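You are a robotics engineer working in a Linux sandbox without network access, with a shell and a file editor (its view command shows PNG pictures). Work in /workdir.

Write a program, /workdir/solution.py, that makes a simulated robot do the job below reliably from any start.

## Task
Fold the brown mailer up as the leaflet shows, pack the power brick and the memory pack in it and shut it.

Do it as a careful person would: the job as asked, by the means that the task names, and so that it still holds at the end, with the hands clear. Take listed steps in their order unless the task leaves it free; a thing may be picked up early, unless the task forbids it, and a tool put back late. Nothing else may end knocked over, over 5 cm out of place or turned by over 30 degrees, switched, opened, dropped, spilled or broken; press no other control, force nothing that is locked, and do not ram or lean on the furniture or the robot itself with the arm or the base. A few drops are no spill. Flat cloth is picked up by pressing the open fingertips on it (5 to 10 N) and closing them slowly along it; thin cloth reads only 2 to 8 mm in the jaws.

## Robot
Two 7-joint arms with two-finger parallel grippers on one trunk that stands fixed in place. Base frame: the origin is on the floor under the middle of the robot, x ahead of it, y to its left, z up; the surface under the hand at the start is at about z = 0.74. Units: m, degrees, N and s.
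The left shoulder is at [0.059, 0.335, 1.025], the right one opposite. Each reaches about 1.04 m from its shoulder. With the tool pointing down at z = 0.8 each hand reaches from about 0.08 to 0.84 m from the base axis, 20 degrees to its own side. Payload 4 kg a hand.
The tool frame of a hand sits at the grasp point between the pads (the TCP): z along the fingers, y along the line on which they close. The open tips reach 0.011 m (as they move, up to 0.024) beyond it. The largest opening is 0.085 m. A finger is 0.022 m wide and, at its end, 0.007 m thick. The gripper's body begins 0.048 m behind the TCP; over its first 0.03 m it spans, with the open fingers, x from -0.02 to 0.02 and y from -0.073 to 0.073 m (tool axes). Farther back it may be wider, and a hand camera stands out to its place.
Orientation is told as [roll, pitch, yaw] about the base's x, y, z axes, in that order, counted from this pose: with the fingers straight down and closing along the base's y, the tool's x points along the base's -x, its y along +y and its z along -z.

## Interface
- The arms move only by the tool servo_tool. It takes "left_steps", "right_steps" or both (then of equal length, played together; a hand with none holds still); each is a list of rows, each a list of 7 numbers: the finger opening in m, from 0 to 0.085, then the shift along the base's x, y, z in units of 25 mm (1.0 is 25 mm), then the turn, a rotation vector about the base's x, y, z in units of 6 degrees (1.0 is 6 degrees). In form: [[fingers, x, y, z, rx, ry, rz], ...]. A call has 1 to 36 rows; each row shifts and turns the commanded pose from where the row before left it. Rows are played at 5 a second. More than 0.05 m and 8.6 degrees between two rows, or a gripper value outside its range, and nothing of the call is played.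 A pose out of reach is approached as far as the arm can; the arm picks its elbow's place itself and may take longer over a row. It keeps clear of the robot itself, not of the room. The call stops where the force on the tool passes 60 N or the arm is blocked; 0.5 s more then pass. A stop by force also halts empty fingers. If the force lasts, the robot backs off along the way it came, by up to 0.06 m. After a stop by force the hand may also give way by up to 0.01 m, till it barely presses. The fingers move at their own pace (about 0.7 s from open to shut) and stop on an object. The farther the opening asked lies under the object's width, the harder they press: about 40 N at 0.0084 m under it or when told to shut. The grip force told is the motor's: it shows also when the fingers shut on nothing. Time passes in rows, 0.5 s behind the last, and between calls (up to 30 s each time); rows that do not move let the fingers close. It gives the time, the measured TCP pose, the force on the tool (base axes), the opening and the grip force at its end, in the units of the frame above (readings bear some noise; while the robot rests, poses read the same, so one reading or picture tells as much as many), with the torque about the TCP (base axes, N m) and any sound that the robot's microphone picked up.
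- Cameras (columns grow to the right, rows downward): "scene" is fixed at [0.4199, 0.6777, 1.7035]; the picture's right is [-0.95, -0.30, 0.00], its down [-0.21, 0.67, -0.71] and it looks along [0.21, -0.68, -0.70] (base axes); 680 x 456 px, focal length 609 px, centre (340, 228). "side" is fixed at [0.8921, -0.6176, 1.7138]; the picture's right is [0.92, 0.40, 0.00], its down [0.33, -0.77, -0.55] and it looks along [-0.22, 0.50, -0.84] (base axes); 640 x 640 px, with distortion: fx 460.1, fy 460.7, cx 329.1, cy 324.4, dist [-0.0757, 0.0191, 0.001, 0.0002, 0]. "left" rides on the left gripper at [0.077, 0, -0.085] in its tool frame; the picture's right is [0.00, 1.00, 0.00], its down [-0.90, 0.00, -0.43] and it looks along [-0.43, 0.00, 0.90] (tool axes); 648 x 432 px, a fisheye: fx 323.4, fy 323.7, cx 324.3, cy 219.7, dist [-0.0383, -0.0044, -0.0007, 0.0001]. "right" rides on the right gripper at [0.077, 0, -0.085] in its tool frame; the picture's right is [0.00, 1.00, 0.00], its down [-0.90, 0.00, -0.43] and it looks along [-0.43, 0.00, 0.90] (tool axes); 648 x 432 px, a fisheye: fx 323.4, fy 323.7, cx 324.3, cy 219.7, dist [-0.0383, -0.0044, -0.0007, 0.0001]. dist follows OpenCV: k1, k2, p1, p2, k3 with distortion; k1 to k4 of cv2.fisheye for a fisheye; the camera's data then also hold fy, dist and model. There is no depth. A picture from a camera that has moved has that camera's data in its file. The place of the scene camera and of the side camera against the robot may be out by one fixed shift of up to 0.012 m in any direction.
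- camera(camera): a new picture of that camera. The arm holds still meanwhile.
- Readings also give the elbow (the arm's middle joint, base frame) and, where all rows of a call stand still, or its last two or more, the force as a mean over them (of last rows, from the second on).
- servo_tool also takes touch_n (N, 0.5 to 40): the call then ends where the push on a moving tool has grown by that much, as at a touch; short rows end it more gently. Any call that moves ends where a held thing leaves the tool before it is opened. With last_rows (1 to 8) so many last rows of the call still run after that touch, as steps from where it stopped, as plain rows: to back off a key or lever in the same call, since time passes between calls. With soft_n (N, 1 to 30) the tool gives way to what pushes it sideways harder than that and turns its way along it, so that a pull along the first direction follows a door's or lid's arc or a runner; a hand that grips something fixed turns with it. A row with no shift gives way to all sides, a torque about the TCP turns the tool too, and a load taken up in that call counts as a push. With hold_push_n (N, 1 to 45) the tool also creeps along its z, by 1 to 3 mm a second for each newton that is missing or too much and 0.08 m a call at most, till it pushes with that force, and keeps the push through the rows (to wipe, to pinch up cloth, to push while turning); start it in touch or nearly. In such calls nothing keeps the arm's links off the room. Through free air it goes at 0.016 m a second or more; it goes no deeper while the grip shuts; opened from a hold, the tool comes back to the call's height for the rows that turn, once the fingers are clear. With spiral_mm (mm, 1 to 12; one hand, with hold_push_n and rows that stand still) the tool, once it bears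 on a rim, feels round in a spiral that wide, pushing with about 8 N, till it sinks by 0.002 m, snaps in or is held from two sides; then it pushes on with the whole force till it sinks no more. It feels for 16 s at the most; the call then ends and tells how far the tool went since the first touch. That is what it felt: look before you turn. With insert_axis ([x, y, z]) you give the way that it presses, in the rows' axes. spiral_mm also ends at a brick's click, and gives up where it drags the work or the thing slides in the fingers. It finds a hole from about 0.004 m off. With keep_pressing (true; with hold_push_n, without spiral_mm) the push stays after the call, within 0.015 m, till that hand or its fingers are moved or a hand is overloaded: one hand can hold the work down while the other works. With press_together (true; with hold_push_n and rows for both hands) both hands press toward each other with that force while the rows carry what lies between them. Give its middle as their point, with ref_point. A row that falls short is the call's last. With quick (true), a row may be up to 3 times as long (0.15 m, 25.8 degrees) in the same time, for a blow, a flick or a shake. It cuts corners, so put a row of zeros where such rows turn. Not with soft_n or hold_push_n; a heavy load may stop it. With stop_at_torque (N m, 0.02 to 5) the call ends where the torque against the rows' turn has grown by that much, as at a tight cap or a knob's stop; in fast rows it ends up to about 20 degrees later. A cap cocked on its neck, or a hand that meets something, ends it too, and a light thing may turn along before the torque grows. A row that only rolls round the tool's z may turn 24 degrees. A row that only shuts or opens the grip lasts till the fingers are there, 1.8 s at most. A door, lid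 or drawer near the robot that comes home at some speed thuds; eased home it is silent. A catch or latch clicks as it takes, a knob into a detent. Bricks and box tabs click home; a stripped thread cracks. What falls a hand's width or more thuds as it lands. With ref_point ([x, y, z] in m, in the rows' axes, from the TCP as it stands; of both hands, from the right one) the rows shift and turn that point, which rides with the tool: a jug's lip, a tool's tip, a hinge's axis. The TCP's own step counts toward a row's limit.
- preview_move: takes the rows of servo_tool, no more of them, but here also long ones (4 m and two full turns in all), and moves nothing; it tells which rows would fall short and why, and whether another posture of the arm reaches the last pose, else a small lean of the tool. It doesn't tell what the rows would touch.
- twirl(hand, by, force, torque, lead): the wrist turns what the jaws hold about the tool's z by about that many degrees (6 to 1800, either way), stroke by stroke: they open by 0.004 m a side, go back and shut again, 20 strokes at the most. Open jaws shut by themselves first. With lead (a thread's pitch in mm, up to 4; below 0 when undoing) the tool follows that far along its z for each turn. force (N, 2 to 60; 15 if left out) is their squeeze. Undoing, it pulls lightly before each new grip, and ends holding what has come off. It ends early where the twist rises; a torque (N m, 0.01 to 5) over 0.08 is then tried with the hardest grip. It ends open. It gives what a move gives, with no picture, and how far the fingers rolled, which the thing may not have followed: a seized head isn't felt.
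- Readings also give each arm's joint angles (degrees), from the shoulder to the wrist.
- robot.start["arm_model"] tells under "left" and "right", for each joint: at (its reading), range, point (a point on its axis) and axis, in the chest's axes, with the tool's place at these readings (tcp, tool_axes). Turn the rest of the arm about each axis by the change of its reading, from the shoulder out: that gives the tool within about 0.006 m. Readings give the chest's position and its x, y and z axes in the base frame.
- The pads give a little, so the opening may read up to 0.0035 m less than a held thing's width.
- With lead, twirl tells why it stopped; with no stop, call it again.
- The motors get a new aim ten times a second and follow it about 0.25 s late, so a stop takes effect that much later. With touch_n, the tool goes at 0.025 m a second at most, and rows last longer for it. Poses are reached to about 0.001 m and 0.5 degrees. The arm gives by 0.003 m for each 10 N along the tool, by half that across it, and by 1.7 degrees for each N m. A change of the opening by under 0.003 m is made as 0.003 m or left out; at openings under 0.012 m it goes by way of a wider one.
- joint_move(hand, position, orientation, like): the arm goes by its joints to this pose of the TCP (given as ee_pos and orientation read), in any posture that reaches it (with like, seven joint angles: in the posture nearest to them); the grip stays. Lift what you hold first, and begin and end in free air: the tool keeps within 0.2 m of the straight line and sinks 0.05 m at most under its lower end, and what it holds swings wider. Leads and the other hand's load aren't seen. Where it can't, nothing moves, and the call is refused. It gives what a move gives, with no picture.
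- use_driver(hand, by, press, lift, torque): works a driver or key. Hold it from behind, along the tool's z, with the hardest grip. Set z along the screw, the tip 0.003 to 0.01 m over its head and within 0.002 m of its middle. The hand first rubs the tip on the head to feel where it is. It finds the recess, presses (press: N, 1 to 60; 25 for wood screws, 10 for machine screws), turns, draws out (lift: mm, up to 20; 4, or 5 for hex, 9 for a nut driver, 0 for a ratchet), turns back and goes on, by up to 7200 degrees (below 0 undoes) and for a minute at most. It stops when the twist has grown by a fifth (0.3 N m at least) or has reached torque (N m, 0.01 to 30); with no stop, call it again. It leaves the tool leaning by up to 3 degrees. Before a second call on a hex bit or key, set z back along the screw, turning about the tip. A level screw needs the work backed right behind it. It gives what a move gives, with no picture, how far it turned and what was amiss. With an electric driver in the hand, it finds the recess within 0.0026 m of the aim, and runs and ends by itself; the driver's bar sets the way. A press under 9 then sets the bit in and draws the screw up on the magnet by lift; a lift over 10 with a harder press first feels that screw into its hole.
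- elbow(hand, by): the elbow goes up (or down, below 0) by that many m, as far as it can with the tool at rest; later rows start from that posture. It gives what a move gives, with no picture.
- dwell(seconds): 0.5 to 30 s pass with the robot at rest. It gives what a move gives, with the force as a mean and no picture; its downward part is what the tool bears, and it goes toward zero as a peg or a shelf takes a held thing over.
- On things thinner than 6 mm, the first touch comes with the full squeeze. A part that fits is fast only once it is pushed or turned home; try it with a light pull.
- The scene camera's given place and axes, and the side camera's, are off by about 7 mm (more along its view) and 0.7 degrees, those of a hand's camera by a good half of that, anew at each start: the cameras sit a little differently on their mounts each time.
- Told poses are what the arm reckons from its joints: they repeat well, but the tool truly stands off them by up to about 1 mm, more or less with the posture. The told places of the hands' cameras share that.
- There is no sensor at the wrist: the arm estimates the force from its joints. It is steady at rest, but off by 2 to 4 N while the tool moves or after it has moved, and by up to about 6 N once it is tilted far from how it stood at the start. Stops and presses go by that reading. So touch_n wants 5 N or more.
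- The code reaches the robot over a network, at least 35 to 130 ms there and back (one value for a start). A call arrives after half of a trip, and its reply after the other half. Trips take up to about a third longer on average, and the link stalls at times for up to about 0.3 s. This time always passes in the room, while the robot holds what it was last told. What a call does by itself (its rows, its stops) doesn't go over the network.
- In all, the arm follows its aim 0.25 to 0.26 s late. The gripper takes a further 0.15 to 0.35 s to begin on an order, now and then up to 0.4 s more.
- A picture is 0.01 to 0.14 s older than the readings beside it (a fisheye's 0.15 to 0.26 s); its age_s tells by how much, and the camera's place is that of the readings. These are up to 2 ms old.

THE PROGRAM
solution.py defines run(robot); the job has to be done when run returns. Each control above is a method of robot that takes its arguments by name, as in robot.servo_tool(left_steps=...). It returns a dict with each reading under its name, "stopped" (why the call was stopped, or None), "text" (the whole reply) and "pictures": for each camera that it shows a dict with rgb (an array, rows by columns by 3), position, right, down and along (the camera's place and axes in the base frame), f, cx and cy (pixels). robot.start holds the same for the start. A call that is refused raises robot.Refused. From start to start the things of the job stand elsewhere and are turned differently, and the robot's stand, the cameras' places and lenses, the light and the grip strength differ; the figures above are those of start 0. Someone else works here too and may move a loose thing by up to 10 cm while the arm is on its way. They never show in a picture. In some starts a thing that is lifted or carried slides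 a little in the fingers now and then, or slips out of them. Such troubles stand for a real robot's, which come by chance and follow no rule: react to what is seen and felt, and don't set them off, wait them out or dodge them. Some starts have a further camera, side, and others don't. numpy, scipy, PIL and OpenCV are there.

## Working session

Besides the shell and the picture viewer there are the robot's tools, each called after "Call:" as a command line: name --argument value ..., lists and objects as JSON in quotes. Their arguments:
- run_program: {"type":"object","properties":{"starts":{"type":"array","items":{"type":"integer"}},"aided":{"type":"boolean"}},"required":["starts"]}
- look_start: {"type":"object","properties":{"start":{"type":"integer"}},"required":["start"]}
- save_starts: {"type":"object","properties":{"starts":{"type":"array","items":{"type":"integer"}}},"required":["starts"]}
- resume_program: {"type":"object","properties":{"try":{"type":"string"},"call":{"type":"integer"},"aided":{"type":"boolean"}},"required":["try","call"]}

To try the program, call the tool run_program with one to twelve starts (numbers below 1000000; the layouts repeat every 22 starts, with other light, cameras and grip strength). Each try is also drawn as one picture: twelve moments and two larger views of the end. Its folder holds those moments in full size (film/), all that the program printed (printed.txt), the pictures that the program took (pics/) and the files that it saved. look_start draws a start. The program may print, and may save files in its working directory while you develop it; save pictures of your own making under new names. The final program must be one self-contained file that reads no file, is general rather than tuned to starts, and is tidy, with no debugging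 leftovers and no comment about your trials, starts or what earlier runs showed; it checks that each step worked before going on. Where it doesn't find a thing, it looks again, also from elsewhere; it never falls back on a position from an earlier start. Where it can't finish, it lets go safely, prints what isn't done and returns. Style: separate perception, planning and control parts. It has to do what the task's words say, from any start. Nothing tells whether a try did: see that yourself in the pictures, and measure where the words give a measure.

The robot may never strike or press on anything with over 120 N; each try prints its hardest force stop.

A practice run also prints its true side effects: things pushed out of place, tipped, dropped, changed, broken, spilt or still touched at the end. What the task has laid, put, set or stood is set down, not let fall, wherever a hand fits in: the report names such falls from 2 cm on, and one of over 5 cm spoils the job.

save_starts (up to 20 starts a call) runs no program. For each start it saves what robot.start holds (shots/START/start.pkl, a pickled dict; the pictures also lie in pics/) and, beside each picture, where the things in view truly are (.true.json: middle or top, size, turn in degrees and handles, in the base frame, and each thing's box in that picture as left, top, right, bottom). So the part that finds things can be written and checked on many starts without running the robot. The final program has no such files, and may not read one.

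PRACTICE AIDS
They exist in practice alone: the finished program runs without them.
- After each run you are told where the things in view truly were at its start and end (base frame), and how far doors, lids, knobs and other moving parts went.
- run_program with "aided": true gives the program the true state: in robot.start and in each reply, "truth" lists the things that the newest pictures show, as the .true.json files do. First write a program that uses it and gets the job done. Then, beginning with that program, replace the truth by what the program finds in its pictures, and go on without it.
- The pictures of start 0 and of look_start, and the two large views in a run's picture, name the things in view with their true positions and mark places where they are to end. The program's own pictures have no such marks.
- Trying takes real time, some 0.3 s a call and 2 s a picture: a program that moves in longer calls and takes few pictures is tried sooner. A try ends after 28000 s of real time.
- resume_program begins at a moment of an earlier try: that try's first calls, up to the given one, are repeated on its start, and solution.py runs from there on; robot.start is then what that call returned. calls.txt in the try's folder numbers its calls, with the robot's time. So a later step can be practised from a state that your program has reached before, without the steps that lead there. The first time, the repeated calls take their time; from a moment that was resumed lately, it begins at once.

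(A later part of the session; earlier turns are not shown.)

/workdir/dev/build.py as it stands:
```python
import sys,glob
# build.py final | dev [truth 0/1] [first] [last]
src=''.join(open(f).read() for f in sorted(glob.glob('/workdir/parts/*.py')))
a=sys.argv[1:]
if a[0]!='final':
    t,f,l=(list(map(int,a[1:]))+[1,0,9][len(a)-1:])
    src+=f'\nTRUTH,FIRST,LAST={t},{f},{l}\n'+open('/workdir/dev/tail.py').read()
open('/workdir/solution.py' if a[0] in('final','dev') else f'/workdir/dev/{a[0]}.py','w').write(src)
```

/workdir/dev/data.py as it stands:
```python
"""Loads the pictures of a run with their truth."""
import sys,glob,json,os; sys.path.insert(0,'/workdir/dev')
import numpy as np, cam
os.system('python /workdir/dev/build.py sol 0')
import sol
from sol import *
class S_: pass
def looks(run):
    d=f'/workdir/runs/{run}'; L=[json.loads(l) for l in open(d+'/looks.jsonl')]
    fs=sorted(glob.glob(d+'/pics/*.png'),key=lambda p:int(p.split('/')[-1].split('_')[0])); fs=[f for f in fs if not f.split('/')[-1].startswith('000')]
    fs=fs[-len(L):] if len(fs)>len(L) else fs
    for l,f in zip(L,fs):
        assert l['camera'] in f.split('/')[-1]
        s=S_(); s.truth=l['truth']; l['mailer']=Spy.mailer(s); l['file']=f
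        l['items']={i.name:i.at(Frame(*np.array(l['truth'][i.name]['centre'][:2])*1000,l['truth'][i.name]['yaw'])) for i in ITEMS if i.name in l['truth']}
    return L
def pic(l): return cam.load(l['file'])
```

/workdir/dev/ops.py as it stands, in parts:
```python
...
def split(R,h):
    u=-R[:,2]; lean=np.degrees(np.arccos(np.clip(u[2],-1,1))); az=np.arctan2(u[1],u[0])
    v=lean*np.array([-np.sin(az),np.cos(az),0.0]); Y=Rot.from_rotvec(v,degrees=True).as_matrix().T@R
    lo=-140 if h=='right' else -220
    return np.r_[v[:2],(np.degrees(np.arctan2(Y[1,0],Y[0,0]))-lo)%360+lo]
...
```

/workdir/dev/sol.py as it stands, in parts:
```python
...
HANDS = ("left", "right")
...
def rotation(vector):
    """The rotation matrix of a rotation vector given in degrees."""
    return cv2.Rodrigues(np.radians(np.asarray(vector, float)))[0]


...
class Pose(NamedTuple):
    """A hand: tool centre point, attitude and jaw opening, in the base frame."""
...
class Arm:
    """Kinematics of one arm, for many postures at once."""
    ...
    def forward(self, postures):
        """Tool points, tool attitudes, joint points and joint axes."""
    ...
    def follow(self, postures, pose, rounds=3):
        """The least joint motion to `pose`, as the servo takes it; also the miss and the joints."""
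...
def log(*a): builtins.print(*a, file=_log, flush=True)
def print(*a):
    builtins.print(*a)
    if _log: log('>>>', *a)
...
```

```bash
cd /workdir; for k in 0 3 9 1; do echo "=== $k"; grep -E "^(#####|==|>>>|   !|   REF|  look)" runs/052_start$k/log.txt | grep -v "^  look" | cut -c1-150 | awk '{a=$0; if(a!=p) print; p=a}' | sed -e 's/the commanded pose is now the measured one//' -e "s/'left'/L/; s/'right': (/R: (/" | head -64 | grep -vE "^#####" | grep -E "!|>>>|REF" ; done
```

```text
=== 0
   ! stopped in row 2 (left hand): the held thing left the tool; 
>>> Trying again: the left hand does not hold what it should
   ! stopped in row 27 (left hand): the force on the tool passed its limit at 60 N (the readings are from after the stop); the commanded pose is now t
>>> Trying again: stopped in row 27 (left hand): the force on the tool passed its limit at 60 N (the readings are from after the stop); the commanded 
   ! stopped in row 27 (left hand): the force on the tool passed its limit at 60 N (the readings are from after the stop); the commanded pose is now t
>>> Trying again: stopped in row 27 (left hand): the force on the tool passed its limit at 60 N (the readings are from after the stop); the commanded 
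   ! stopped in row 27 (left hand): the force on the tool passed its limit at 60 N (the readings are from after the stop); the commanded pose is now t
>>> Trying again: stopped in row 27 (left hand): the force on the tool passed its limit at 60 N (the readings are from after the stop); the commanded 
=== 3
   ! stopped in row 2 (left hand): the held thing left the tool; 
   ! heard: click, click
   ! heard: click, click
   ! stopped in row 3 (right hand): the held thing left the tool; 
=== 9
   ! heard: click, click
   ! heard: click, click
   ! heard: thud
   ! stopped in row 13 (left hand): the held thing left the tool; 
>>> Trying again: the left hand does not hold what it should
>>> Trying again: the left hand does not hold what it should
>>> Trying again: the left hand does not hold what it should
   ! heard: thud
   ! stopped in row 29 (left hand): the held thing left the tool; 
>>> Trying again: the left hand does not hold what it should
   ! stopped in row 3 (right hand): the held thing left the tool; 
=== 1
   ! stopped in row 27 (left hand): the force on the tool passed its limit at 60 N (the readings are from after the stop); the commanded pose is now t
>>> Trying again: stopped in row 27 (left hand): the force on the tool passed its limit at 60 N (the readings are from after the stop); the commanded 
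   ! stopped in row 2 (left hand): the held thing left the tool; 
   ! heard: click, click
   ! heard: click, click
```

View /workdir/runs/052_start3/film.png

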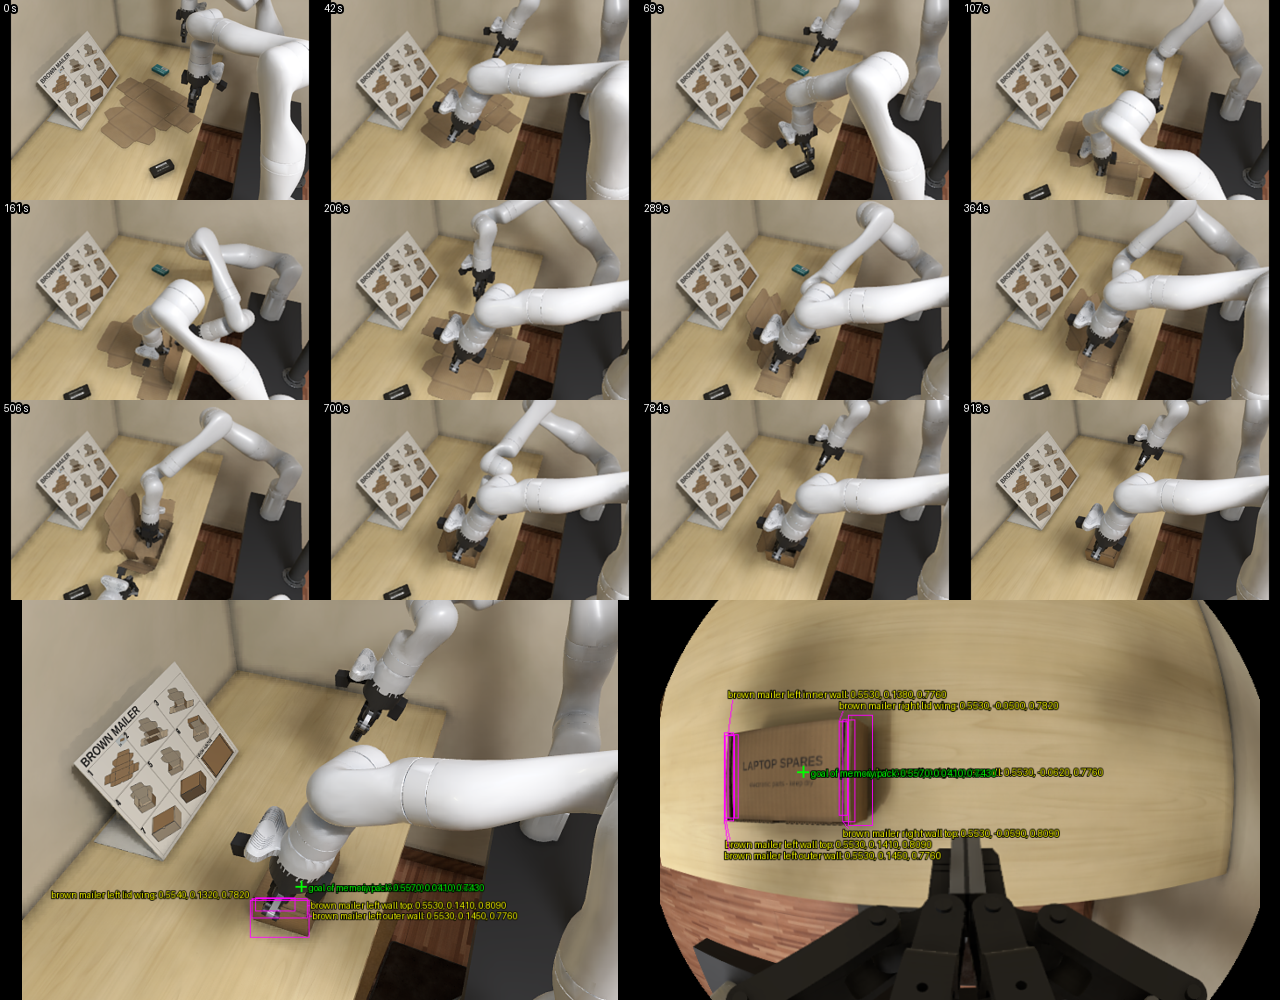

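```bash
cd /workdir && sed -n '/##### raising the front/,$p' runs/052_start0/log.txt | cut -c1-190 | grep -vE "L[346]\(-3[0-9],4|Trace|File|~~" | head -120 | awk 'NR<75'
```

```text
##### raising the front wall real 201s
== plan_front_wall {} {'left': (None, 100), 'right': ([-30, 36, -85, 98, 57, 70, -65], 83)}
[64] 160s joint R0(229,-17,269) f[-1,0,-1] g0 e-452 | 
[65] 164s servo L17(-37,43,19) f[0,0,0] g0 e284 | (559.6,38.6,-90.7)
  look (559.6,38.4,-90.7) 
[70] 175s servo R30(29,-147,-31) f[-1,-2,2] g0 e-151 | 
[71] 181s servo R27(24,-31,36) f[-1,-1,3] g0 e-200 | (566.2,37.2,-88.4) front=134
   ! stopped in row 27 (left hand): the force on the tool passed its limit at 60 N (the readings are from after the stop); the commanded pose is now the measured one
>>> Trying again: stopped in row 27 (left hand): the force on the tool passed its limit at 60 N (the readings are from after the stop); the commanded pose is now the measured one
[72] 183s servo R4(24,-31,36) f[-1,-1,3] g0 e-200 | 
[73] 184s servo R5(19,-103,98) f[0,0,1] g0 e-193 | (572.6,37.0,-87.0) front=72
[74] 186s servo L4(-37,33,5) f[1,-1,1] g0 e288 | 
[75] 187s servo L5(-61,32,91) f[1,0,-1] g0 e307 | 
[76] 191s servo L17(-233,-21,269) f[2,1,0] g0 e366 | 
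[77] 198s servo R29(227,-46,267) f[-1,0,0] g0 e-449 | (572.6,37.1,-87.0)
  look (572.6,37.1,-87.0) front=72
== plan_stroke {} {'left': (None, 97), 'right': (None, 100)}
[80] 202s servo L10(-175,-85,8) f[2,-1,2] g0 e337 R10(171,80,8) f[-2,-1,1] g0 e-358 | (575.2,35.0,-87.2) front=70 LFE=-2
[81] 203s servo L4(-176,-88,4) f[-8,-8,14] g0 e338 R4(168,74,-0) f[9,5,2] g0 e-361 | (581.4,32.0,-88.1) front=66 LFE=-3 LO=3 RBE=-8 tilt3
[82] 206s servo L13(-171,-98,1) f[-4,-2,6] g0 e339 R13(162,74,-0) f[5,3,4] g0 e-369 | (567.6,34.2,-93.1) front=56 LFE=-6 tilt1
[83] 208s servo L7(-176,-100,130) f[1,1,-1] g0 e364 R7(157,76,131) f[-1,1,-2] g0 e-364 | (566.4,30.2,-93.0)
[84] 210s servo L7(-239,-38,269) f[2,-1,1] g0 e366 | (566.3,30.0,-92.9)
[85] 212s servo R7(221,-16,270) f[-2,-1,1] g0 e-450 | (566.3,30.2,-93.0)
  look (566.3,30.2,-93.0) front=56
  item memory pack [0.815, -0.488, 0.749] 138.0  ERR [-1.0 -1.5 +1.0] [0.82 0.39] 
  item power brick [0.823, 0.358, 0.752] -133.0  ERR [-0.5 -1.0 +2.0] [0.63 0.48] 
== plan_stroke {} {'left': (None, 96), 'right': (None, 100)}
[88] 217s servo L10(-172,-82,9) f[1,0,1] g0 e344 R10(174,82,7) f[-1,0,2] g0 e-382 | (566.4,30.2,-93.0)
[89] 219s servo L4(-174,-85,1) f[-5,-6,7] g0 e340 R4(162,79,-0) f[4,3,1] g0 e-379 | (569.6,24.0,-94.7) front=54 LFE=-4
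[90] 222s servo L13(-171,-74,-0) f[0,2,4] g0 e334 R13(163,75,-0) f[2,0,1] g0 e-368 | (555.4,36.0,-89.8) front=57
[91] 224s servo L7(-176,-78,130) f[2,-1,0] g0 e363 R7(168,78,131) f[0,1,2] g0 e-365 | (555.2,36.6,-89.5)
[92] 226s servo L7(-234,-14,270) f[2,-2,0] g0 e365 | (555.3,36.6,-89.5)
[93] 228s servo R7(227,-18,270) f[0,2,1] g0 e-447 | (555.1,36.7,-89.4)
  look (555.1,36.7,-89.4) front=57
  item memory pack [0.815, -0.488, 0.749] 138.0  ERR [-1.0 -1.5 +1.0] [0.82 0.39] 
  item power brick [0.823, 0.358, 0.752] -133.0  ERR [-0.5 -2.5 +2.0] [0.62 0.47] 
== plan_front_wall {} {'left': (None, 100), 'right': (None, 81)}
[96] 234s servo L17(-38,43,17) f[2,1,0] g0 e288 | (555.2,36.6,-89.5)
  look (555.4,36.6,-89.3) front=57
[101] 245s servo R31(27,-147,-32) f[-1,0,2] g0 e-151 | 
[102] 251s servo R27(27,-33,38) f[-2,-3,3] g0 e-204 | (565.6,37.0,-88.1) front=130
   ! stopped in row 27 (left hand): the force on the tool passed its limit at 60 N (the readings are from after the stop); the commanded pose is now the measured one
>>> Trying again: stopped in row 27 (left hand): the force on the tool passed its limit at 60 N (the readings are from after the stop); the commanded pose is now the measured one
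[103] 252s servo R4(27,-35,36) f[-1,-1,4] g0 e-203 | 
[104] 254s servo R5(23,-108,99) f[1,-1,1] g0 e-197 | (575.0,37.0,-86.5) front=74
[105] 255s servo L4(-37,25,6) f[1,0,2] g0 e289 | 
[106] 257s servo L5(-61,24,92) f[1,0,-1] g0 e308 | 
[107] 261s servo L17(-232,-22,270) f[2,0,-1] g0 e367 | 
[108] 267s servo R29(227,-51,268) f[-1,0,1] g0 e-451 | (575.1,36.9,-86.5)
  look (575.1,36.9,-86.5) front=74
== plan_stroke {} {'left': (None, 97), 'right': (None, 100)}
[111] 271s servo L11(-174,-83,8) f[0,-1,4] g0 e338 R11(172,81,8) f[1,0,1] g0 e-356 | (576.8,35.8,-86.5) front=72 tilt2
[112] 273s servo L4(-174,-81,8) f[-10,-9,24] g0 e342 R4(170,75,-0) f[8,3,1] g0 e-355 | (579.4,34.0,-87.0) front=76 LO=2
[113] 276s servo L13(-175,-97,1) f[-7,-7,11] g0 e344 R13(169,75,-0) f[13,7,1] g0 e-373 | (568.8,33.2,-92.3) front=58 LFE=-2
[114] 278s servo L7(-171,-92,129) f[2,-1,-1] g0 e365 R7(167,75,130) f[-1,0,-1] g0 e-364 | (563.4,38.2,-91.4) front=57
[115] 280s servo L7(-232,-29,269) f[1,-1,-1] g0 e370 | (563.4,38.3,-91.3)
[116] 282s servo R7(229,-18,270) f[-1,0,-1] g0 e-449 | (563.3,38.1,-91.4)
  look (563.3,38.1,-91.4) front=57
  item memory pack [0.815, -0.488, 0.749] 138.0  ERR [-1.0 -1.5 +1.0] [0.82 0.39] 
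  item power brick [0.823, 0.358, 0.752] -133.0  ERR [-0.5 -2.0 +0.0] [0.62 0.48] 
== plan_stroke {} {'left': (None, 97), 'right': (None, 100)}
[119] 286s servo L10(-172,-83,8) f[1,0,1] g0 e349 R10(173,82,8) f[-1,-1,0] g0 e-372 | (563.4,38.2,-91.4)
[120] 288s servo L4(-174,-87,1) f[-6,-6,8] g0 e348 R4(163,82,-0) f[6,4,2] g0 e-372 | (566.4,32.0,-93.6) front=55 LFE=-4
[121] 291s servo L13(-171,-89,-0) f[-3,0,3] g0 e340 R13(163,74,-0) f[5,6,2] g0 e-370 | (565.2,34.2,-91.7) front=52 LFE=-6
[122] 293s servo L7(-174,-92,131) f[1,0,0] g0 e366 R7(165,75,130) f[1,-2,0] g0 e-365 | (564.2,35.4,-91.2) front=57
[123] 295s servo L7(-234,-30,271) f[2,-1,-1] g0 e368 | (564.4,35.3,-91.3)
[124] 297s servo R7(226,-19,270) f[-1,-1,1] g0 e-448 | (564.1,35.4,-91.2)
  look (564.1,35.4,-91.2) front=57
  item memory pack [0.815, -0.488, 0.749] 138.0  ERR [-1.0 -1.5 +1.0] [0.82 0.39] 
  item power brick [0.823, 0.358, 0.752] -133.0  ERR [-0.5 -1.0 +2.0] [0.63 0.48] 
== plan_stroke {} {'left': (None, 97), 'right': (None, 100)}
[127] 302s servo L10(-173,-82,7) f[2,-1,0] g0 e346 R10(172,82,8) f[0,0,0] g0 e-374 | (564.2,35.4,-91.2)
[128] 303s servo L4(-173,-88,1) f[-6,-5,6] g0 e344 R4(163,81,-0) f[6,3,2] g0 e-371 | (568.2,28.8,-93.3) front=55 LFE=-4
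[129] 306s servo L13(-171,-90,-0) f[-2,1,4] g0 e341 R13(163,74,-0) f[5,4,1] g0 e-367 | (564.4,34.2,-91.9) front=51 LFE=-5
```

```bash
cd /workdir && for k in 1 3 9; do grep -A12 "== plan_front_wall" runs/052_start$k/log.txt | grep -E "R2[67]|R1[01]\(" | cut -c1-150; done; grep -B8 -A3 "force on the tool passed" runs/052_start1/log.txt | cut -c1-200 | head -14
```

```text
[57] 133s servo R27(24,-33,35) f[1,-5,2] g0 e-150 | (471.6,38.0,-90.2) front=132
[81] 187s servo R27(27,-24,32) f[3,-16,15] g0 e-154 | (467.8,38.8,-90.0) front=143 LFE=-16 RFE=-16
[83] 195s servo R10(29,-94,39) f[0,-3,-2] g0 e-119 | front=85 LFE=-10 RFE=-10
[66] 161s servo R27(25,-26,32) f[5,-13,13] g0 e-155 | (463.2,40.4,-87.8) front=141 LFE=-12 RFE=-12
[68] 169s servo R10(23,-94,39) f[1,0,0] g0 e-118 | front=84 LFE=-8 RFE=-8
[71] 162s servo R27(25,-26,31) f[1,-12,15] g0 e-114 | (412.4,35.6,-88.0) front=142 LFE=-14 RFE=-14
[73] 170s servo R10(24,-93,39) f[-1,0,1] g0 e-78 | front=84 LFE=-10 RFE=-10
[50] 112s joint R0(229,41,270) f[0,-4,-2] g0 e-502 | 
[51] 116s servo L17(-37,43,17) f[-1,-1,-1] g0 e306 | (462.6,39.8,-91.9)
[52] 118s servo L6(-37,43,5) f[-2,-4,15] g0 e302 | (462.6,39.6,-92.0)
[53] 119s servo L4(-37,43,5) f[-3,-6,26] g0 e302 | 
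[54] 120s servo L3(-37,43,5) f[-1,-2,22] g0 e302 | 
  look (462.6,39.6,-92.0) 
[56] 127s servo R30(26,-147,-32) f[-1,-3,-2] g0 e-81 | 
[57] 133s servo R27(24,-33,35) f[1,-5,2] g0 e-150 | (471.6,38.0,-90.2) front=132
   ! stopped in row 27 (left hand): the force on the tool passed its limit at 60 N (the readings are from after the stop); the commanded pose is now the measured one
>>> Trying again: stopped in row 27 (left hand): the force on the tool passed its limit at 60 N (the readings are from after the stop); the commanded pose is now the measured one
[58] 134s servo R4(25,-33,35) f[1,-5,2] g0 e-149 | (471.6,38.2,-90.2)
[59] 136s servo R5(23,-97,97) f[0,-4,-2] g0 e-131 | (472.2,38.0,-90.0) front=72
[60] 137s servo L4(-38,37,6) f[-1,0,4] g0 e303 | 
```

```bash
cd /workdir && for k in 3 9 1; do echo "== $k"; awk '/== plan_inner_wall .*right/{f=1} /== plan_inner_wall .*left/{f=0} f' runs/052_start$k/log.txt | cut -c1-170 | sed -e 's/ e-\?[0-9]* / /' -e 's/servo //' -e 's/ [0-9]*s / /' | sed -n '6p;12,27p;33,40p' ; done
```

```text
== 3
== 9
== 1
```

```bash
cd /workdir && cat > dev/seg.sh <<'EOF'
#!/bin/bash
# seg.sh RUN PATTERN [N] : the log of the N-th plan that matches
awk -v pat="$2" -v want="${3:-1}" '/^== /{f=0; if($0~pat){n++; if(n==want) f=1}} f' /workdir/runs/$1/log.txt | sed -e 's/ e-\?[0-9]* / /g' -e 's/servo //' -e 's/ [0-9]*s / /' -e 's/; the commanded.*//' -e 's/ | $//' | cut -c1-170
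EOF
chmod +x dev/seg.sh; for k in 3 9 1; do dev/seg.sh 052_start$k inner_wall | sed -n '6,8p;11,26p' ; done
```

```text
  look (549.4,38.8,-89.1) front=77 back=68 LFE=85 LBE=89 LO=45 RFE=86 RBE=86 RO=44
[221] R28(254,-7,64) f[0,-1,1] g56
[222] R25(90,-8,82) f[1,0,5] g56 | (549.4,38.6,-89.3) RFE=107 RBE=107 RO=94 RT=51 RI=18
[225] L6(-102,5,122) f[0,0,1] g85 | RFE=106 RI=19
[226] L3(-102,5,78) f[0,-1,0] g85 | RBE=106
[227] L5(-101,9,69) f[0,1,10] g87 | LFE=86 RFE=108 RBE=105 RO=93 RI=20
[228] L2(-101,9,69) f[0,2,11] g87 | RBE=104
[229] L2(-101,6,67) f[-2,0,5] g80 | RFE=104 RBE=100 RO=92 RT=54 RI=18
   ! stopped in row 2 (left hand): the held thing left the tool
[230] L2(-101,5,64) f[0,0,8] g81 | RFE=103 RBE=98 RT=55
[231] L2(-102,4,62) f[0,0,5] g73 | LFE=85 LBE=88 RFE=97 RBE=94 RO=91 RT=56
[232] L2(-102,3,60) f[0,-1,6] g66 | RFE=91 RBE=91 RO=90 RT=57
[233] L2(-101,2,59) f[-1,0,4] g59 | LFE=86 LBE=89 LO=43 RFE=90 RBE=90 RI=17
[234] L2(-101,2,57) f[0,1,7] g52 | (549.3,39.0,-89.0) LO=42 RT=58
[235] R15(88,-8,21) f[2,0,6] g37 | (549.3,39.0,-89.2) front=90 RO=89 RT=98 RI=51
[236] R3(89,-8,15) f[2,-1,5] g33 | RO=90 RT=99 RI=56
[237] R13(101,-8,14) f[-2,-1,5] g9 | (549.3,41.0,-89.2) front=91 LFE=87 LBE=87 RT=73 RI=107
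[238] R5(102,-9,14) f[0,1,2] g30 | RT=79 RI=100
[239] R3(101,-9,99) f[0,0,0] g30 | (549.3,41.0,-89.0)
  look (550.4,40.2,-88.1) front=78 back=67 LFE=85 LBE=90 LO=45 RFE=85 RBE=86 RO=45
[228] R28(254,-10,64) f[-1,2,0] g57
[229] R25(89,-7,82) f[-2,2,2] g57 | RFE=105 RBE=105 RO=93 RT=51 RI=19
[232] L6(-102,7,122) f[0,-1,0] g85
[233] L3(-102,6,77) f[0,-1,1] g85
[234] L5(-101,11,70) f[0,0,11] g87 | LBE=91 RFE=106 RT=51
[235] L2(-101,10,69) f[-1,1,11] g87
[236] L2(-101,6,66) f[0,-2,8] g79 | RFE=104 RBE=98 RO=92 RT=53
[237] L2(-101,5,64) f[0,-1,7] g74 | RFE=96 RBE=94 RO=91 RT=54
[238] L2(-101,4,63) f[-1,-1,8] g67 | RFE=92 RBE=91 RO=90 RT=55
[239] L2(-102,3,62) f[0,-1,8] g60 | LBE=90 LO=43 RFE=90 RBE=90 RI=19
[240] L2(-101,2,61) f[0,-2,6] g52 | LO=42 RT=56
[241] R15(87,-7,22) f[-3,1,2] g37 | front=89 RO=89 RT=98 RI=52
[242] R3(89,-7,16) f[-3,3,2] g33 | RI=58
[243] R13(100,-7,16) f[1,1,4] g9 | (550.6,39.0,-88.1) front=90 LBE=88 LO=39 RO=90 RT=71 RI=109
[244] R5(100,-7,16) f[-2,1,0] g30 | RT=79 RI=101
[245] R3(98,-7,100) f[-1,0,-1] g30 | (550.7,39.0,-88.0) RI=100
[246] R4(95,-8,91) f[-1,-1,0] g0
[247] R2(96,-8,75) f[-1,1,0] g0
  look (551.4,41.4,-89.3) front=79 back=68 LFE=85 LBE=89 LO=45 RFE=85 RBE=86 RO=44
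[239] R28(254,-8,64) f[2,-2,2] g57
[240] R25(91,-8,82) f[1,-1,3] g57 | RFE=104 RBE=104 RO=93 RT=52 RI=19
[243] L6(-102,7,122) f[0,1,0] g85 | RBE=103
[244] L3(-102,7,77) f[1,0,0] g85
[245] L5(-101,11,69) f[1,1,13] g87 | LFE=87 LBE=90 RFE=105 RBE=102 RI=21
[246] L2(-101,9,65) f[-1,1,6] g76 | RFE=98 RBE=94 RO=91 RT=56 RI=19
   ! stopped in row 2 (left hand): the held thing left the tool
[247] L2(-101,8,62) f[-1,0,12] g79 | LFE=86 RFE=96 RBE=92 RI=18
[248] L2(-101,6,62) f[-1,2,6] g80 | (551.3,41.7,-89.0) RFE=93 RT=57
[249] L2(-101,4,61) f[-1,3,6] g73 | LFE=85 RFE=92 RBE=91 RO=90
[250] L2(-101,2,60) f[-2,2,6] g66 | LBE=89 RFE=90 RBE=90
[251] L2(-101,2,58) f[-2,2,7] g59 | LFE=86 LBE=90 LO=44
[252] L2(-101,2,58) f[-1,2,8] g52 | RT=58
[253] R15(87,-8,20) f[0,0,2] g37 | (551.3,41.7,-89.2) front=89 RT=98 RI=52
[254] R3(89,-8,15) f[1,0,3] g32 | RI=58
[255] R13(101,-8,15) f[-1,-1,3] g9 | (551.3,42.5,-89.2) front=90 LBE=89 LO=42 RT=70 RI=110
[256] R5(101,-8,14) f[-1,1,-1] g30 | RT=76 RI=103
[257] R3(100,-9,99) f[-1,-2,-1] g30 | (551.3,42.3,-89.0) RT=77 RI=102
```

```bash
cd /workdir && head -c 600 runs/052_start0/calls.txt; echo ...; sed -n '68,73p' runs/052_start0/calls.txt | cut -c1-150; python - <<'EOF'
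import json
for k in (0,1,3):
  for l in open(f'/workdir/runs/052_start{k}/calls.jsonl'):
    c=json.loads(l)
    if len(c['kw'].get('right_steps',[]))==27 and c['n']<90: r=c['r']; print(k,c['n'],r['left_contact_force'],r['right_contact_force'],r['left_ee_pos'],r['right_ee_pos'],r['left_orientation'],r['right_orientation'],r['left_joint angles'],r['right_joint angles'],c['keys'])
EOF
sed -n 1,40p dev/model.py
```

```text
1 6.0 s servo_tool
2 7.5 s joint_move
3 10.3 s joint_move
4 10.4 s camera
5 10.6 s camera
6 12.7 s servo_tool
7 12.8 s camera
8 14.8 s servo_tool
9 14.9 s camera
10 18.0 s servo_tool
11 19.8 s servo_tool
12 23.4 s servo_tool
13 23.5 s camera
14 26.8 s servo_tool
15 26.9 s camera
16 34.8 s servo_tool
17 34.9 s camera
18 38.6 s servo_tool
19 40.0 s servo_tool
20 43.6 s servo_tool
21 43.7 s camera
22 47.0 s servo_tool
23 47.0 s camera
24 54.9 s servo_tool
25 55.0 s camera
26 56.5 s servo_tool
27 60.1 s servo_tool
28 72.2 s servo_tool
29 72.3 s camera
30 74.1 s servo_tool
31 77.4 s servo_tool
32 7...
68 168.3 s servo_tool
69 168.4 s camera
70 175.1 s servo_tool
71 181.1 s servo_tool
72 182.6 s servo_tool
73 184.2 s servo_tool
0 1 [0.5, -1.0, 0.3] [0.0, 2.0, 1.8] [0.4788, 0.2499, 1.0318] [0.4806, -0.2104, 1.0333] [0.2, 21.8, -180.0] [0.0, 22.2, 180.0] [7.7, 3.7, -7.1, 109.8, 8.0, 45.5, -19.2] [42.6, 4.9, 23.3, 108.7, 7.5, 46.2, -23.9] ['left_mean force', 'right_mean force', "left joints allow a turn about the tool's z of", "right joints allow a turn about the tool's z of"]
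0 71 [-0.8, -0.8, 0.4] [-0.9, 1.3, 3.3] [0.6032, 0.0819, 0.7688] [0.5192, 0.0124, 0.7931] [1.2, -15.4, -90.9] [0.3, -44.7, -1.2] [8.2, 53.9, -16.3, 80.2, -1.9, 41.4, -105.2] [21.4, 64.2, -53.8, 110.4, 112.5, 77.7, 43.2] ["right joints allow a turn about the tool's z of", 'stops so far', 'stopped in row 27 (left hand)']
1 1 [1.3, -0.4, -0.9] [-2.9, 0.6, 1.2] [0.4799, 0.2505, 1.0306] [0.4804, -0.2105, 1.0335] [0.1, 22.0, -179.9] [0.1, 22.2, 180.0] [4.5, 4.0, -10.6, 109.9, 8.7, 45.1, -19.9] [-15.0, 7.9, -40.8, 107.1, 19.4, 48.0, -35.3] ['left_mean force', 'right_mean force', "left joints allow a turn about the tool's z of", "right joints allow a turn about the tool's z of"]
1 57 [-0.8, 1.5, 3.6] [-5.1, -1.4, 1.7] [0.5092, 0.0816, 0.7687] [0.4213, 0.0142, 0.7921] [1.4, -15.1, -92.4] [-0.2, -44.6, -1.5] [6.2, 47.2, -22.4, 99.8, 4.9, 29.0, -113.0] [28.8, 68.8, -62.0, 118.3, 108.3, 93.3, 31.6] ["right joints allow a turn about the tool's z of", 'stops so far', 'stopped in row 27 (left hand)']
1 81 [1.0, 1.9, 23.3] [-16.0, -3.4, 14.6] [0.5049, 0.083, 0.7683] [0.4263, 0.0118, 0.789] [1.0, -14.8, -91.1] [0.4, -44.8, -1.0] [6.8, 46.9, -21.7, 100.4, 4.3, 28.8, -113.8] [28.3, 67.9, -60.0, 119.4, 109.9, 91.0, 31.0] ["right joints allow a turn about the tool's z of", 'stops so far']
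3 1 [0.2, 1.2, 1.4] [-1.0, -1.9, 0.6] [0.4817, 0.2512, 1.0318] [0.4819, -0.2103, 1.0335] [0.2, 22.0, 180.0] [0.1, 22.1, 179.9] [37.5, 3.3, 25.0, 110.6, 4.5, 44.9, -15.2] [50.9, 5.2, 32.5, 108.7, 6.1, 46.1, -22.5] ['left_mean force', 'right_mean force', "left joints allow a turn about the tool's z of", "right joints allow a turn about the tool's z of"]
3 66 [2.7, 0.2, 20.6] [-13.0, -5.1, 12.9] [0.5023, 0.0864, 0.7681] [0.4212, 0.0139, 0.7889] [1.0, -15.0, -90.2] [0.0, -44.6, 0.6] [5.1, 47.0, -23.7, 101.5, 7.1, 27.9, -116.8] [27.8, 69.4, -62.2, 120.0, 110.7, 93.2, 32.3] ["right joints allow a turn about the tool's z of"]
"""Mailer model (mm) and hand boxes for offline checks."""
import numpy as np
from lib import rot, tip
H=1.4
def arc(cx,cy,r,a0,a1,n=5): return [(cx+r*np.cos(a),cy+r*np.sin(a)) for a in np.radians(np.linspace(a0,a1,n))]
def mir(P): return P+[(-x,y) for x,y in P[::-1]]
PAN={'base':(None,None,None,mir([(103.3,-61.4),(103.3,61.4)])),
 'front':('base',(0,-61.4),(-1,0),mir([(0,-119.4),(7,-122.3),(10,-129.4),(100,-129.4),(100,-61.4)])),
 'back':('base',(0,61.4),(1,0),mir([(100,61.4),(100,129.5)])),
 'lid':('back',(0,129.5),(1,0),mir([(92.2,129.5),(92.2,249)])),
 'flap':('lid',(0,249),(1,0),mir([(87,249)]+arc(62,285.5,25,0,90)))}
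for s,k in ((1,'R'),(-1,'L')):
    f=lambda P,t=1:[(s*x,t*y) for x,y in P]
    ear=[(100,64.5),(154,64.5),(158.2,70),(158.2,112.5),(133.7,126),(100,128.5)]
    PAN['fear'+k]=('front',(s*100,0),(0,-s),f(ear,-1)); PAN['bear'+k]=('back',(s*100,0),(0,-s),f(ear))
    PAN['wing'+k]=('lid',(s*92.2,0),(0,-s),f([(92.2,131.5),(112,138),(122,144.5),(132,154),(141.7,168),(151,182),(151,220),(92.2,241.5)]))
    PAN['outer'+k]=('base',(s*103.3,0),(0,-s),f([(103.3,-63),(171.3,-63),(171.3,63),(103.3,63)]))
    PAN['top'+k]=('outer'+k,(s*171.3,0),(0,-s),f([(171.3,-59.6),(178.3,-59.6),(178.3,59.6),(171.3,59.6)]))
    PAN['inner'+k]=('top'+k,(s*178.3,0),(0,-s),f([(178.3,-59.6),(245.3,-56.6),(245.3,56.6),(178.3,59.6)]))
def fk(ang):
    out={}
    for n,(par,pt,ax,_) in PAN.items():
        if par is None: out[n]=(np.eye(3),np.array([0,0,H])); continue
        R,t=out[par]; Q=rot([*ax,0],ang.get(n,0)); p=np.array([*pt,0.])
        out[n]=(R@Q,R@(p-Q@p)+t)
    return out
def pt(ang,n,x,y,z=0):
    R,t=fk(ang)[n]; return R@np.array([x,y,z],float)+t
import cv2
def samples(P,d=5):
    P=np.array(P,np.float32); o=[]
    for a,b in zip(P,np.roll(P,-1,0)): o+=list(np.linspace(a,b,int(np.linalg.norm(b-a)/2.5)+2))
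    for x in np.arange(P[:,0].min(),P[:,0].max(),d):
        for y in np.arange(P[:,1].min(),P[:,1].max(),d):
            if cv2.pointPolygonTest(P,(float(x),float(y)),False)>0: o.append((x,y))
    return np.c_[np.array(o),np.zeros(len(o))]
SAM={n:samples(v[3]) for n,v in PAN.items()}
def boxes(g):
    t=tip(g/1000)*1000; h=g/2; B={}
    k=63+11*g/85; zk=-64+24*g/85
```

```bash
cd /workdir && sed -n '/##### packing/,/##### folding the lid/p' runs/052_start9/log.txt | sed -e 's/ e-\?[0-9]* / /g' -e 's/servo //' -e 's/ [0-9]*s / /' -e 's/; the commanded.*//' -e 's/ | $//' | cut -c1-150 | awk '/^== plan_packing/{n++} n>=2' | grep -vE "^  look|\(-?2[23][0-9],-?[0-9]+,2[67][0-9]\)" | head -75
```

```text
== plan_packing {'x': -16, 'heading': 180, 'lean': 18} {'left': (None, 96), 'right': (None, 100)}
[310] L24(-298,147,128) f[-1,-2,0] g81
  item power brick [0.695, 0.343, 0.752] 45.0  ERR [-1.0 -0.5 +0.0] [0.81 0.51] 
[312] L5(-297,147,17) f[1,-2,-1] g81
[313] L5(-299,148,7) f[1,-3,0] g42
[314] L5(-300,148,118) f[1,-2,-2] g42
[315] L1(-299,148,117) f[1,-2,-2] g42
[316] L18(-94,-35,109) f[1,0,0] g34 | (552.4,40.7,-88.7)
   ! heard: thud
   ! stopped in row 13 (left hand): the held thing left the tool
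>>> Trying again: the left hand does not hold what it should
[317] L4(-94,-35,109) f[1,-1,0] g34
[318] L5(-94,-63,195) f[1,-4,-1] g34
  item power brick [0.501, 0.202, 0.752] -10.0  ERR [+3.0 -1.5 +2.0] [0.8  0.58] 
== plan_packing {'x': -16, 'heading': 0, 'lean': 18} {'left': (None, 79), 'right': (None, 100)}
[323] L11(-162,-45,127) f[0,-2,1] g81 | (552.4,40.7,-88.7)
  item power brick [0.501, 0.202, 0.752] -10.0  ERR [-0.5 +0.0 +1.0] [0.82 0.55] 
[325] L5(-162,-62,32) f[-2,-7,28] g84 | (561.8,35.9,-92.1) LI=87
[326] L5(-159,-63,26) f[-5,-7,37] g34 | (562.3,38.4,-92.2) lid=-2 LW=-3 LT=95 LI=85 tilt16
>>> Trying again: the left hand does not hold what it should
[327] L4(-157,-64,26) f[1,-3,1] g33 | (562.0,40.0,-92.8)
[328] L5(-154,-49,114) f[1,-2,0] g33 | (566.0,41.8,-95.1)
  item power brick [0.498, 0.195, 0.752] -14.0  ERR [+1.0 -1.0 +1.0] [0.8  0.58] 
== plan_packing {'x': -16, 'heading': 0, 'lean': 18} {'left': (None, 76), 'right': (None, 100)}
[333] L11(-146,-78,126) f[1,-2,3] g80 | (566.0,41.8,-95.1)
  item power brick [0.498, 0.195, 0.752] -14.0  ERR [-0.5 -1.0 +1.0] [0.83 0.55] 
[335] L5(-148,-77,32) f[-5,-8,30] g84 | (567.1,40.3,-95.4) LT=94 LI=86
[336] L5(-145,-77,29) f[-1,-5,32] g68 | (567.0,40.0,-95.5) front=91 LT=93
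>>> Trying again: the left hand does not hold what it should
[337] L4(-153,-72,33) f[0,-2,3] g80 | (568.3,34.0,-93.7) LI=87
[338] L5(-152,-49,119) f[0,-2,0] g80 | (569.2,34.0,-94.1)
  item power brick [0.498, 0.195, 0.752] -14.0  ERR [+1.0 -1.0 +1.0] [0.8  0.62] 
== plan_packing {'x': -16, 'heading': 0, 'lean': 18} {'left': (None, 74), 'right': (None, 100)}
[343] L11(-154,-80,127) f[-1,-1,1] g80 | (569.2,34.0,-94.1)
  item power brick [0.498, 0.195, 0.752] -14.0  ERR [-0.5 -1.0 +1.0] [0.83 0.55] 
[345] L5(-152,-90,17) f[-1,-1,0] g80 | (573.4,33.6,-96.3) back=90
[346] L5(-153,-93,8) f[0,-2,1] g42
[347] L5(-153,-93,118) f[1,-1,-1] g42
[348] L4(-298,-97,118) f[1,-2,0] g42 | (573.3,33.7,-96.0)
[349] L35(-130,-44,109) f[1,-3,0] g34 | (573.4,33.6,-96.3)
   ! heard: thud
   ! stopped in row 29 (left hand): the held thing left the tool
>>> Trying again: the left hand does not hold what it should
[350] L4(-130,-44,109) f[1,-2,0] g34
[351] L5(-128,-73,195) f[1,-2,-1] g34
[352] L30(-218,-75,270) f[1,-2,-2] g0 | (573.3,33.7,-96.0)
  item power brick [0.547, 0.235, 0.752] 176.0  ERR [+0.5 -2.5 +0.0] [0.82 0.5 ] 
== plan_packing {'x': -16, 'heading': 0, 'lean': 18} {'left': (None, 52), 'right': (None, 100)}
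[356] L11(-198,-45,127) f[1,-1,1] g80 | (573.4,33.6,-96.3)
  item power brick [0.547, 0.235, 0.752] 176.0  ERR [-1.5 -1.0 -2.0] [0.82 0.52] 
[358] L5(-197,-45,16) f[1,-2,1] g80
[359] L5(-197,-49,8) f[0,-2,0] g42
[360] L5(-197,-48,118) f[0,0,-2] g42
[361] L3(-300,-47,118) f[1,-1,-2] g42 | (573.3,33.7,-96.0)
[362] L36(-16,1,82) f[0,-2,-2] g42 | (573.4,33.6,-96.3)
[363] L4(-16,2,21) f[1,-2,-1] g42
[364] L3(-16,3,11) f[1,-2,-1] g42
[365] L5(-16,3,12) f[1,-2,0] g50
[366] L6(-16,-38,136) f[0,-3,-2] g50
[367] L33(-217,-71,270) f[0,-1,-1] g0 | (573.3,33.7,-96.0)
[368] R4(241,-22,269) f[-1,0,1] g0
  item power brick [0.579, 0.049, 0.755] -5.0  ERR [-0.5 +0.0 -3.0] [0.46 0.29] 
##### folding the lid's wings real 1151s
```

```bash
cd /workdir && cat > dev/t_null.py <<'EOF'
import sys; sys.path.insert(0,'/workdir/dev')
from data import *
from builtins import print
import pickle
np.set_printoptions(linewidth=200,suppress=True,precision=1)
def load(runs):
    D=[]
    for run in runs:
        k=int(run.split('start')[1])%22; st=pickle.load(open(f'/workdir/shots/{k}/start.pkl','rb'))
        arms={h:Arm(st['arm_model'][h],np.array(st['chest position']),np.array(st['chest axes'])) for h in HANDS}; last=None
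        for l in open(f'/workdir/runs/{run}/calls.jsonl'):
            c=json.loads(l); r=c['r']
            if last and not r['stopped']:
                for h in HANDS:
                    if c['name']=='joint_move' and c['kw']['hand']==h: continue
                    rows=np.array(c['kw'].get(h+'_steps',[[0]*7]),float)
                    D.append(dict(run=run,n=c['n'],h=h,arm=arms[h],rows=rows,moved=h+'_steps' in c['kw'],q0=np.array(last[h+'_joint angles']),q1=np.array(r[h+'_joint angles']),dt=r['t']-last['t'],e1=np.array(r[h+'_elbow'])*1000))
            last=r
    return D
def poses_of(d):
    t,a,_,_=d['arm'].forward(d['q0'][None]); p=Pose(t[0],a[0]); out=[]
    for row in d['rows']:
        p=Pose(p.point+25*row[1:4],rotation(6*row[4:])@p.attitude); out.append(p)
    t,a,_,_=d['arm'].forward(d['q1'][None]); out[-1]=Pose(t[0],a[0]); return out
if __name__=='__main__':
    D=load(['052_start0','052_start1','052_start3','052_start9'])
    still=[d for d in D if not d['moved']]; print('still',len(still),np.percentile([np.abs(d['q1']-d['q0']).max() for d in still],[50,90,99,100]))
    for d in [d for d in D if d['moved'] and d['run']=='052_start3' and d['h']=='right' and len(d['rows'])>9][:45]:
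        q=d['q0'][None]; m=99
        for p in poses_of(d): q,miss,j=d['arm'].follow(q,p); m=min(m,abs(q[0,5]))
        print(d['n'],len(d['rows']),round(d['dt'],1),np.round(d['q0']).astype(int),np.round(d['q1']).astype(int),np.round(d['q1']-q[0]).astype(int),round(d['e1'][1]-j[0,3,1]),round(m))
EOF
python dev/t_null.py
```

```text
still 1125 [0.1 0.1 0.3 2.9]
20 15 3.6 [  1  11 -16 102  12  47 -22] [-15  41 -38  63  10  80  74] [ 0  0 -1  0  1  0  0] -2 49
22 13 3.4 [-15  41 -38  63  10  80  74] [-10  40 -52  73  30  81 131] [0 0 1 0 0 0 0] 2 79
24 36 7.9 [-10  40 -52  73  30  81 131] [ 20  34   9  73  -5  73 -91] [0 0 1 0 0 0 0] 1 73
27 15 3.5 [ 20  34   9  73  -5  73 -90] [ 10  10  -5 102   9  47 -20] [0 0 0 0 0 0 0] 1 47
42 15 4.6 [  9  10  -5 102   8  47 -19] [  4  64   3  50   8  62 -27] [ 0  0 -1  0  1  0 -1] -2 48
44 36 7.8 [  4  64   3  51   8  61 -28] [ 32  38  12 116 -16  27 -89] [0 0 0 0 0 0 0] 0 27
48 16 3.8 [  50   21   24  114  -11   47 -109] [ 38   7  15 106   9  47 -28] [-1  0 -1  0  0  0  0] -1 47
51 10 4.7 [ 38   7  15 106   9  47 -28] [ 27  48   8  89  -9  44 -13] [-1  0 -1  0  1  0 -1] -3 44
53 13 3.2 [ 28  48   8  90  -9  43 -14] [ 29  47   9  92  -9  41 -16] [0 0 0 0 0 0 0] 0 41
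65 31 7.0 [ -29   52 -108  104   70   92  -82] [ 39  77 -65 124 104  96  17] [ 2 -4  4  0 -2 -6 -1] 6 92
66 27 6.0 [ 39  77 -65 124 104  96  17] [ 28  69 -62 120 111  93  32] [0 0 0 0 0 0 0] 0 93
68 10 2.6 [ 28  70 -62 120 111  93  32] [ 34  68 -66 123 102  96  25] [0 0 0 0 0 0 0] 0 93
73 28 6.2 [ 34  54 -75 122  87  96  32] [-34  38 -95 104  59  74 -73] [0 0 0 0 0 0 0] 1 75
77 15 3.6 [ -1   9 -28 105  18  49 -36] [  42   34  -14   97   18   47 -153] [ 1  0  1  0 -1  0  1] 1 47
80 20 4.8 [  43   43  -11  100   21   36 -156] [  2  56 -44  86  40  51 -56] [0 0 0 0 0 0 0] 0 34
100 28 6.2 [-11  71 -88  83  69  84 -72] [ 34  70 -57 129 110  98  17] [ 1 -1  1  0  0 -2 -1] 2 81
111 28 6.2 [ 31  51 -66 128  95  92  28] [-26  34 -88 102  56  71 -75] [ 0  1 -1  0  1  1 -1] -2 70
118 26 5.8 [  2  55 -42  87  38  49 -54] [  38   48   -9   86   18   43 -147] [ 0  0  1  0 -1  0  0] 1 38
124 21 4.8 [  38   35  -12   79   14   63 -143] [ -2  12 -30 102  20  49 -36] [0 0 0 0 0 0 0] 1 49
132 19 4.5 [ -2  12 -30 102  20  49 -36] [-29  88 -68  66  19  54  86] [ 0  1 -2  0  3  0 -2] -3 43
133 20 5.4 [-29  88 -68  66  19  54  86] [ 30  44   0 107  14  -1  46] [ 0  0  0  0 -1  0  1] 0 0
135 12 3.7 [ 30  44   0 107  14  -1  46] [-35  81 -65  91  24  33  78] [ 0  0  0  0 -1  0  1] 2 0
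137 17 4.0 [-44  76 -70  91  21  44  81] [-25  55 -44 124 -14   0  14] [0 0 0 0 0 0 0] 0 0
138 18 4.9 [-25  55 -44 124 -14   0  14] [ 28  46  -1  89  -9  42 -42] [0 0 0 0 0 0 0] 0 2
140 12 3.0 [ 28  46  -1  89  -9  42 -42] [-18  55 -35 103 -24  25   0] [0 0 0 0 0 0 0] 0 25
145 11 3.6 [-25  45 -35 102 -23  39  -1] [  4  12 -22 100  18  49 -34] [0 0 1 0 0 0 0] 1 45
148 17 5.0 [  4  12 -22 100  18  49 -34] [  16   50  -12   87  -12   37 -105] [ 0  0 -1  0  1  0 -1] -2 37
166 20 4.6 [  16   39  -12   83  -12   50 -108] [  1  13 -25  99  19  50 -35] [ 1  0  1  0 -1  0  0] 2 49
173 18 4.2 [  1  13 -25  99  19  50 -35] [-51  80 -64  86  13  54  96] [-1  2 -3  0  5  1 -4] -7 42
182 13 3.2 [-47  83 -62  90  15  44  96] [-36  71 -66  96   9  35  83] [0 0 0 0 0 0 0] 0 35
189 20 4.6 [-50  75 -67  90  12  51  92] [  3  13 -23 100  19  50 -35] [ 4 -1  6  0 -2 -1  2] 8 46
193 15 3.6 [  3  13 -23 100  19  50 -35] [  46   37   -4   92   18   43 -150] [ 0  0  1  0 -1  0  1] 1 43
213 21 4.8 [  27   46  -16   66    6   63 -128] [ -2  16 -35  98  26  52 -43] [ 1  0  2  0 -1  0  1] 2 52
221 28 6.3 [ -2  16 -35  98  26  52 -43] [-39  70 -77  95  54  60 135] [ 0  1 -1  0  1  1 -1] -2 51
222 25 5.6 [-39  70 -77  95  54  60 135] [ -4  62 -68  81  56  70 115] [0 0 0 0 0 0 0] 0 59
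235 15 3.6 [ -4  62 -68  82  56  70 115] [  2  66 -61  80  59  69 111] [ 0  0  1  0 -1  0  0] 1 68
237 13 3.4 [  2  66 -61  80  60  68 111] [  0  66 -61  81  60  68 112] [0 0 0 0 0 0 0] 0 68
247 31 6.8 [  0  58 -67  74  52  80 117] [ -6  15 -35  99  24  50 -38] [1 0 1 0 0 0 0] 1 50
251 17 3.9 [ -6  15 -35  99  24  50 -38] [  21   51  -15   81    8   45 -125] [-1  0 -1  0  1  0 -1] -2 45
270 20 4.6 [  20   42  -16   75    6   60 -124] [ -2  13 -37 102  25  52 -46] [0 0 0 0 0 0 0] 1 52
277 27 7.8 [ -7  11 -37 104  22  49 -40] [-40  53 -56  82  60  55 131] [ 0  0 -1  0  1  0  0] -2 49
283 19 4.4 [-38  58 -50  85  65  49 126] [ 15  54 -52  86  66  60  95] [0 0 0 0 0 0 0] 0 37
289 33 7.2 [ 14  48 -56  89  62  64  94] [ -4  10 -34 104  21  50 -39] [1 0 1 0 0 0 0] 1 48
292 35 8.4 [ -4  10 -34 104  21  50 -39] [ 19  60 -55  72  60  69 103] [ 0  1 -1  0  1  1 -1] -2 49
297 33 7.1 [ 13  52 -59  81  57  69 101] [ -4  10 -34 104  21  50 -39] [ 1  0  2  0 -1  0  0] 2 50
```

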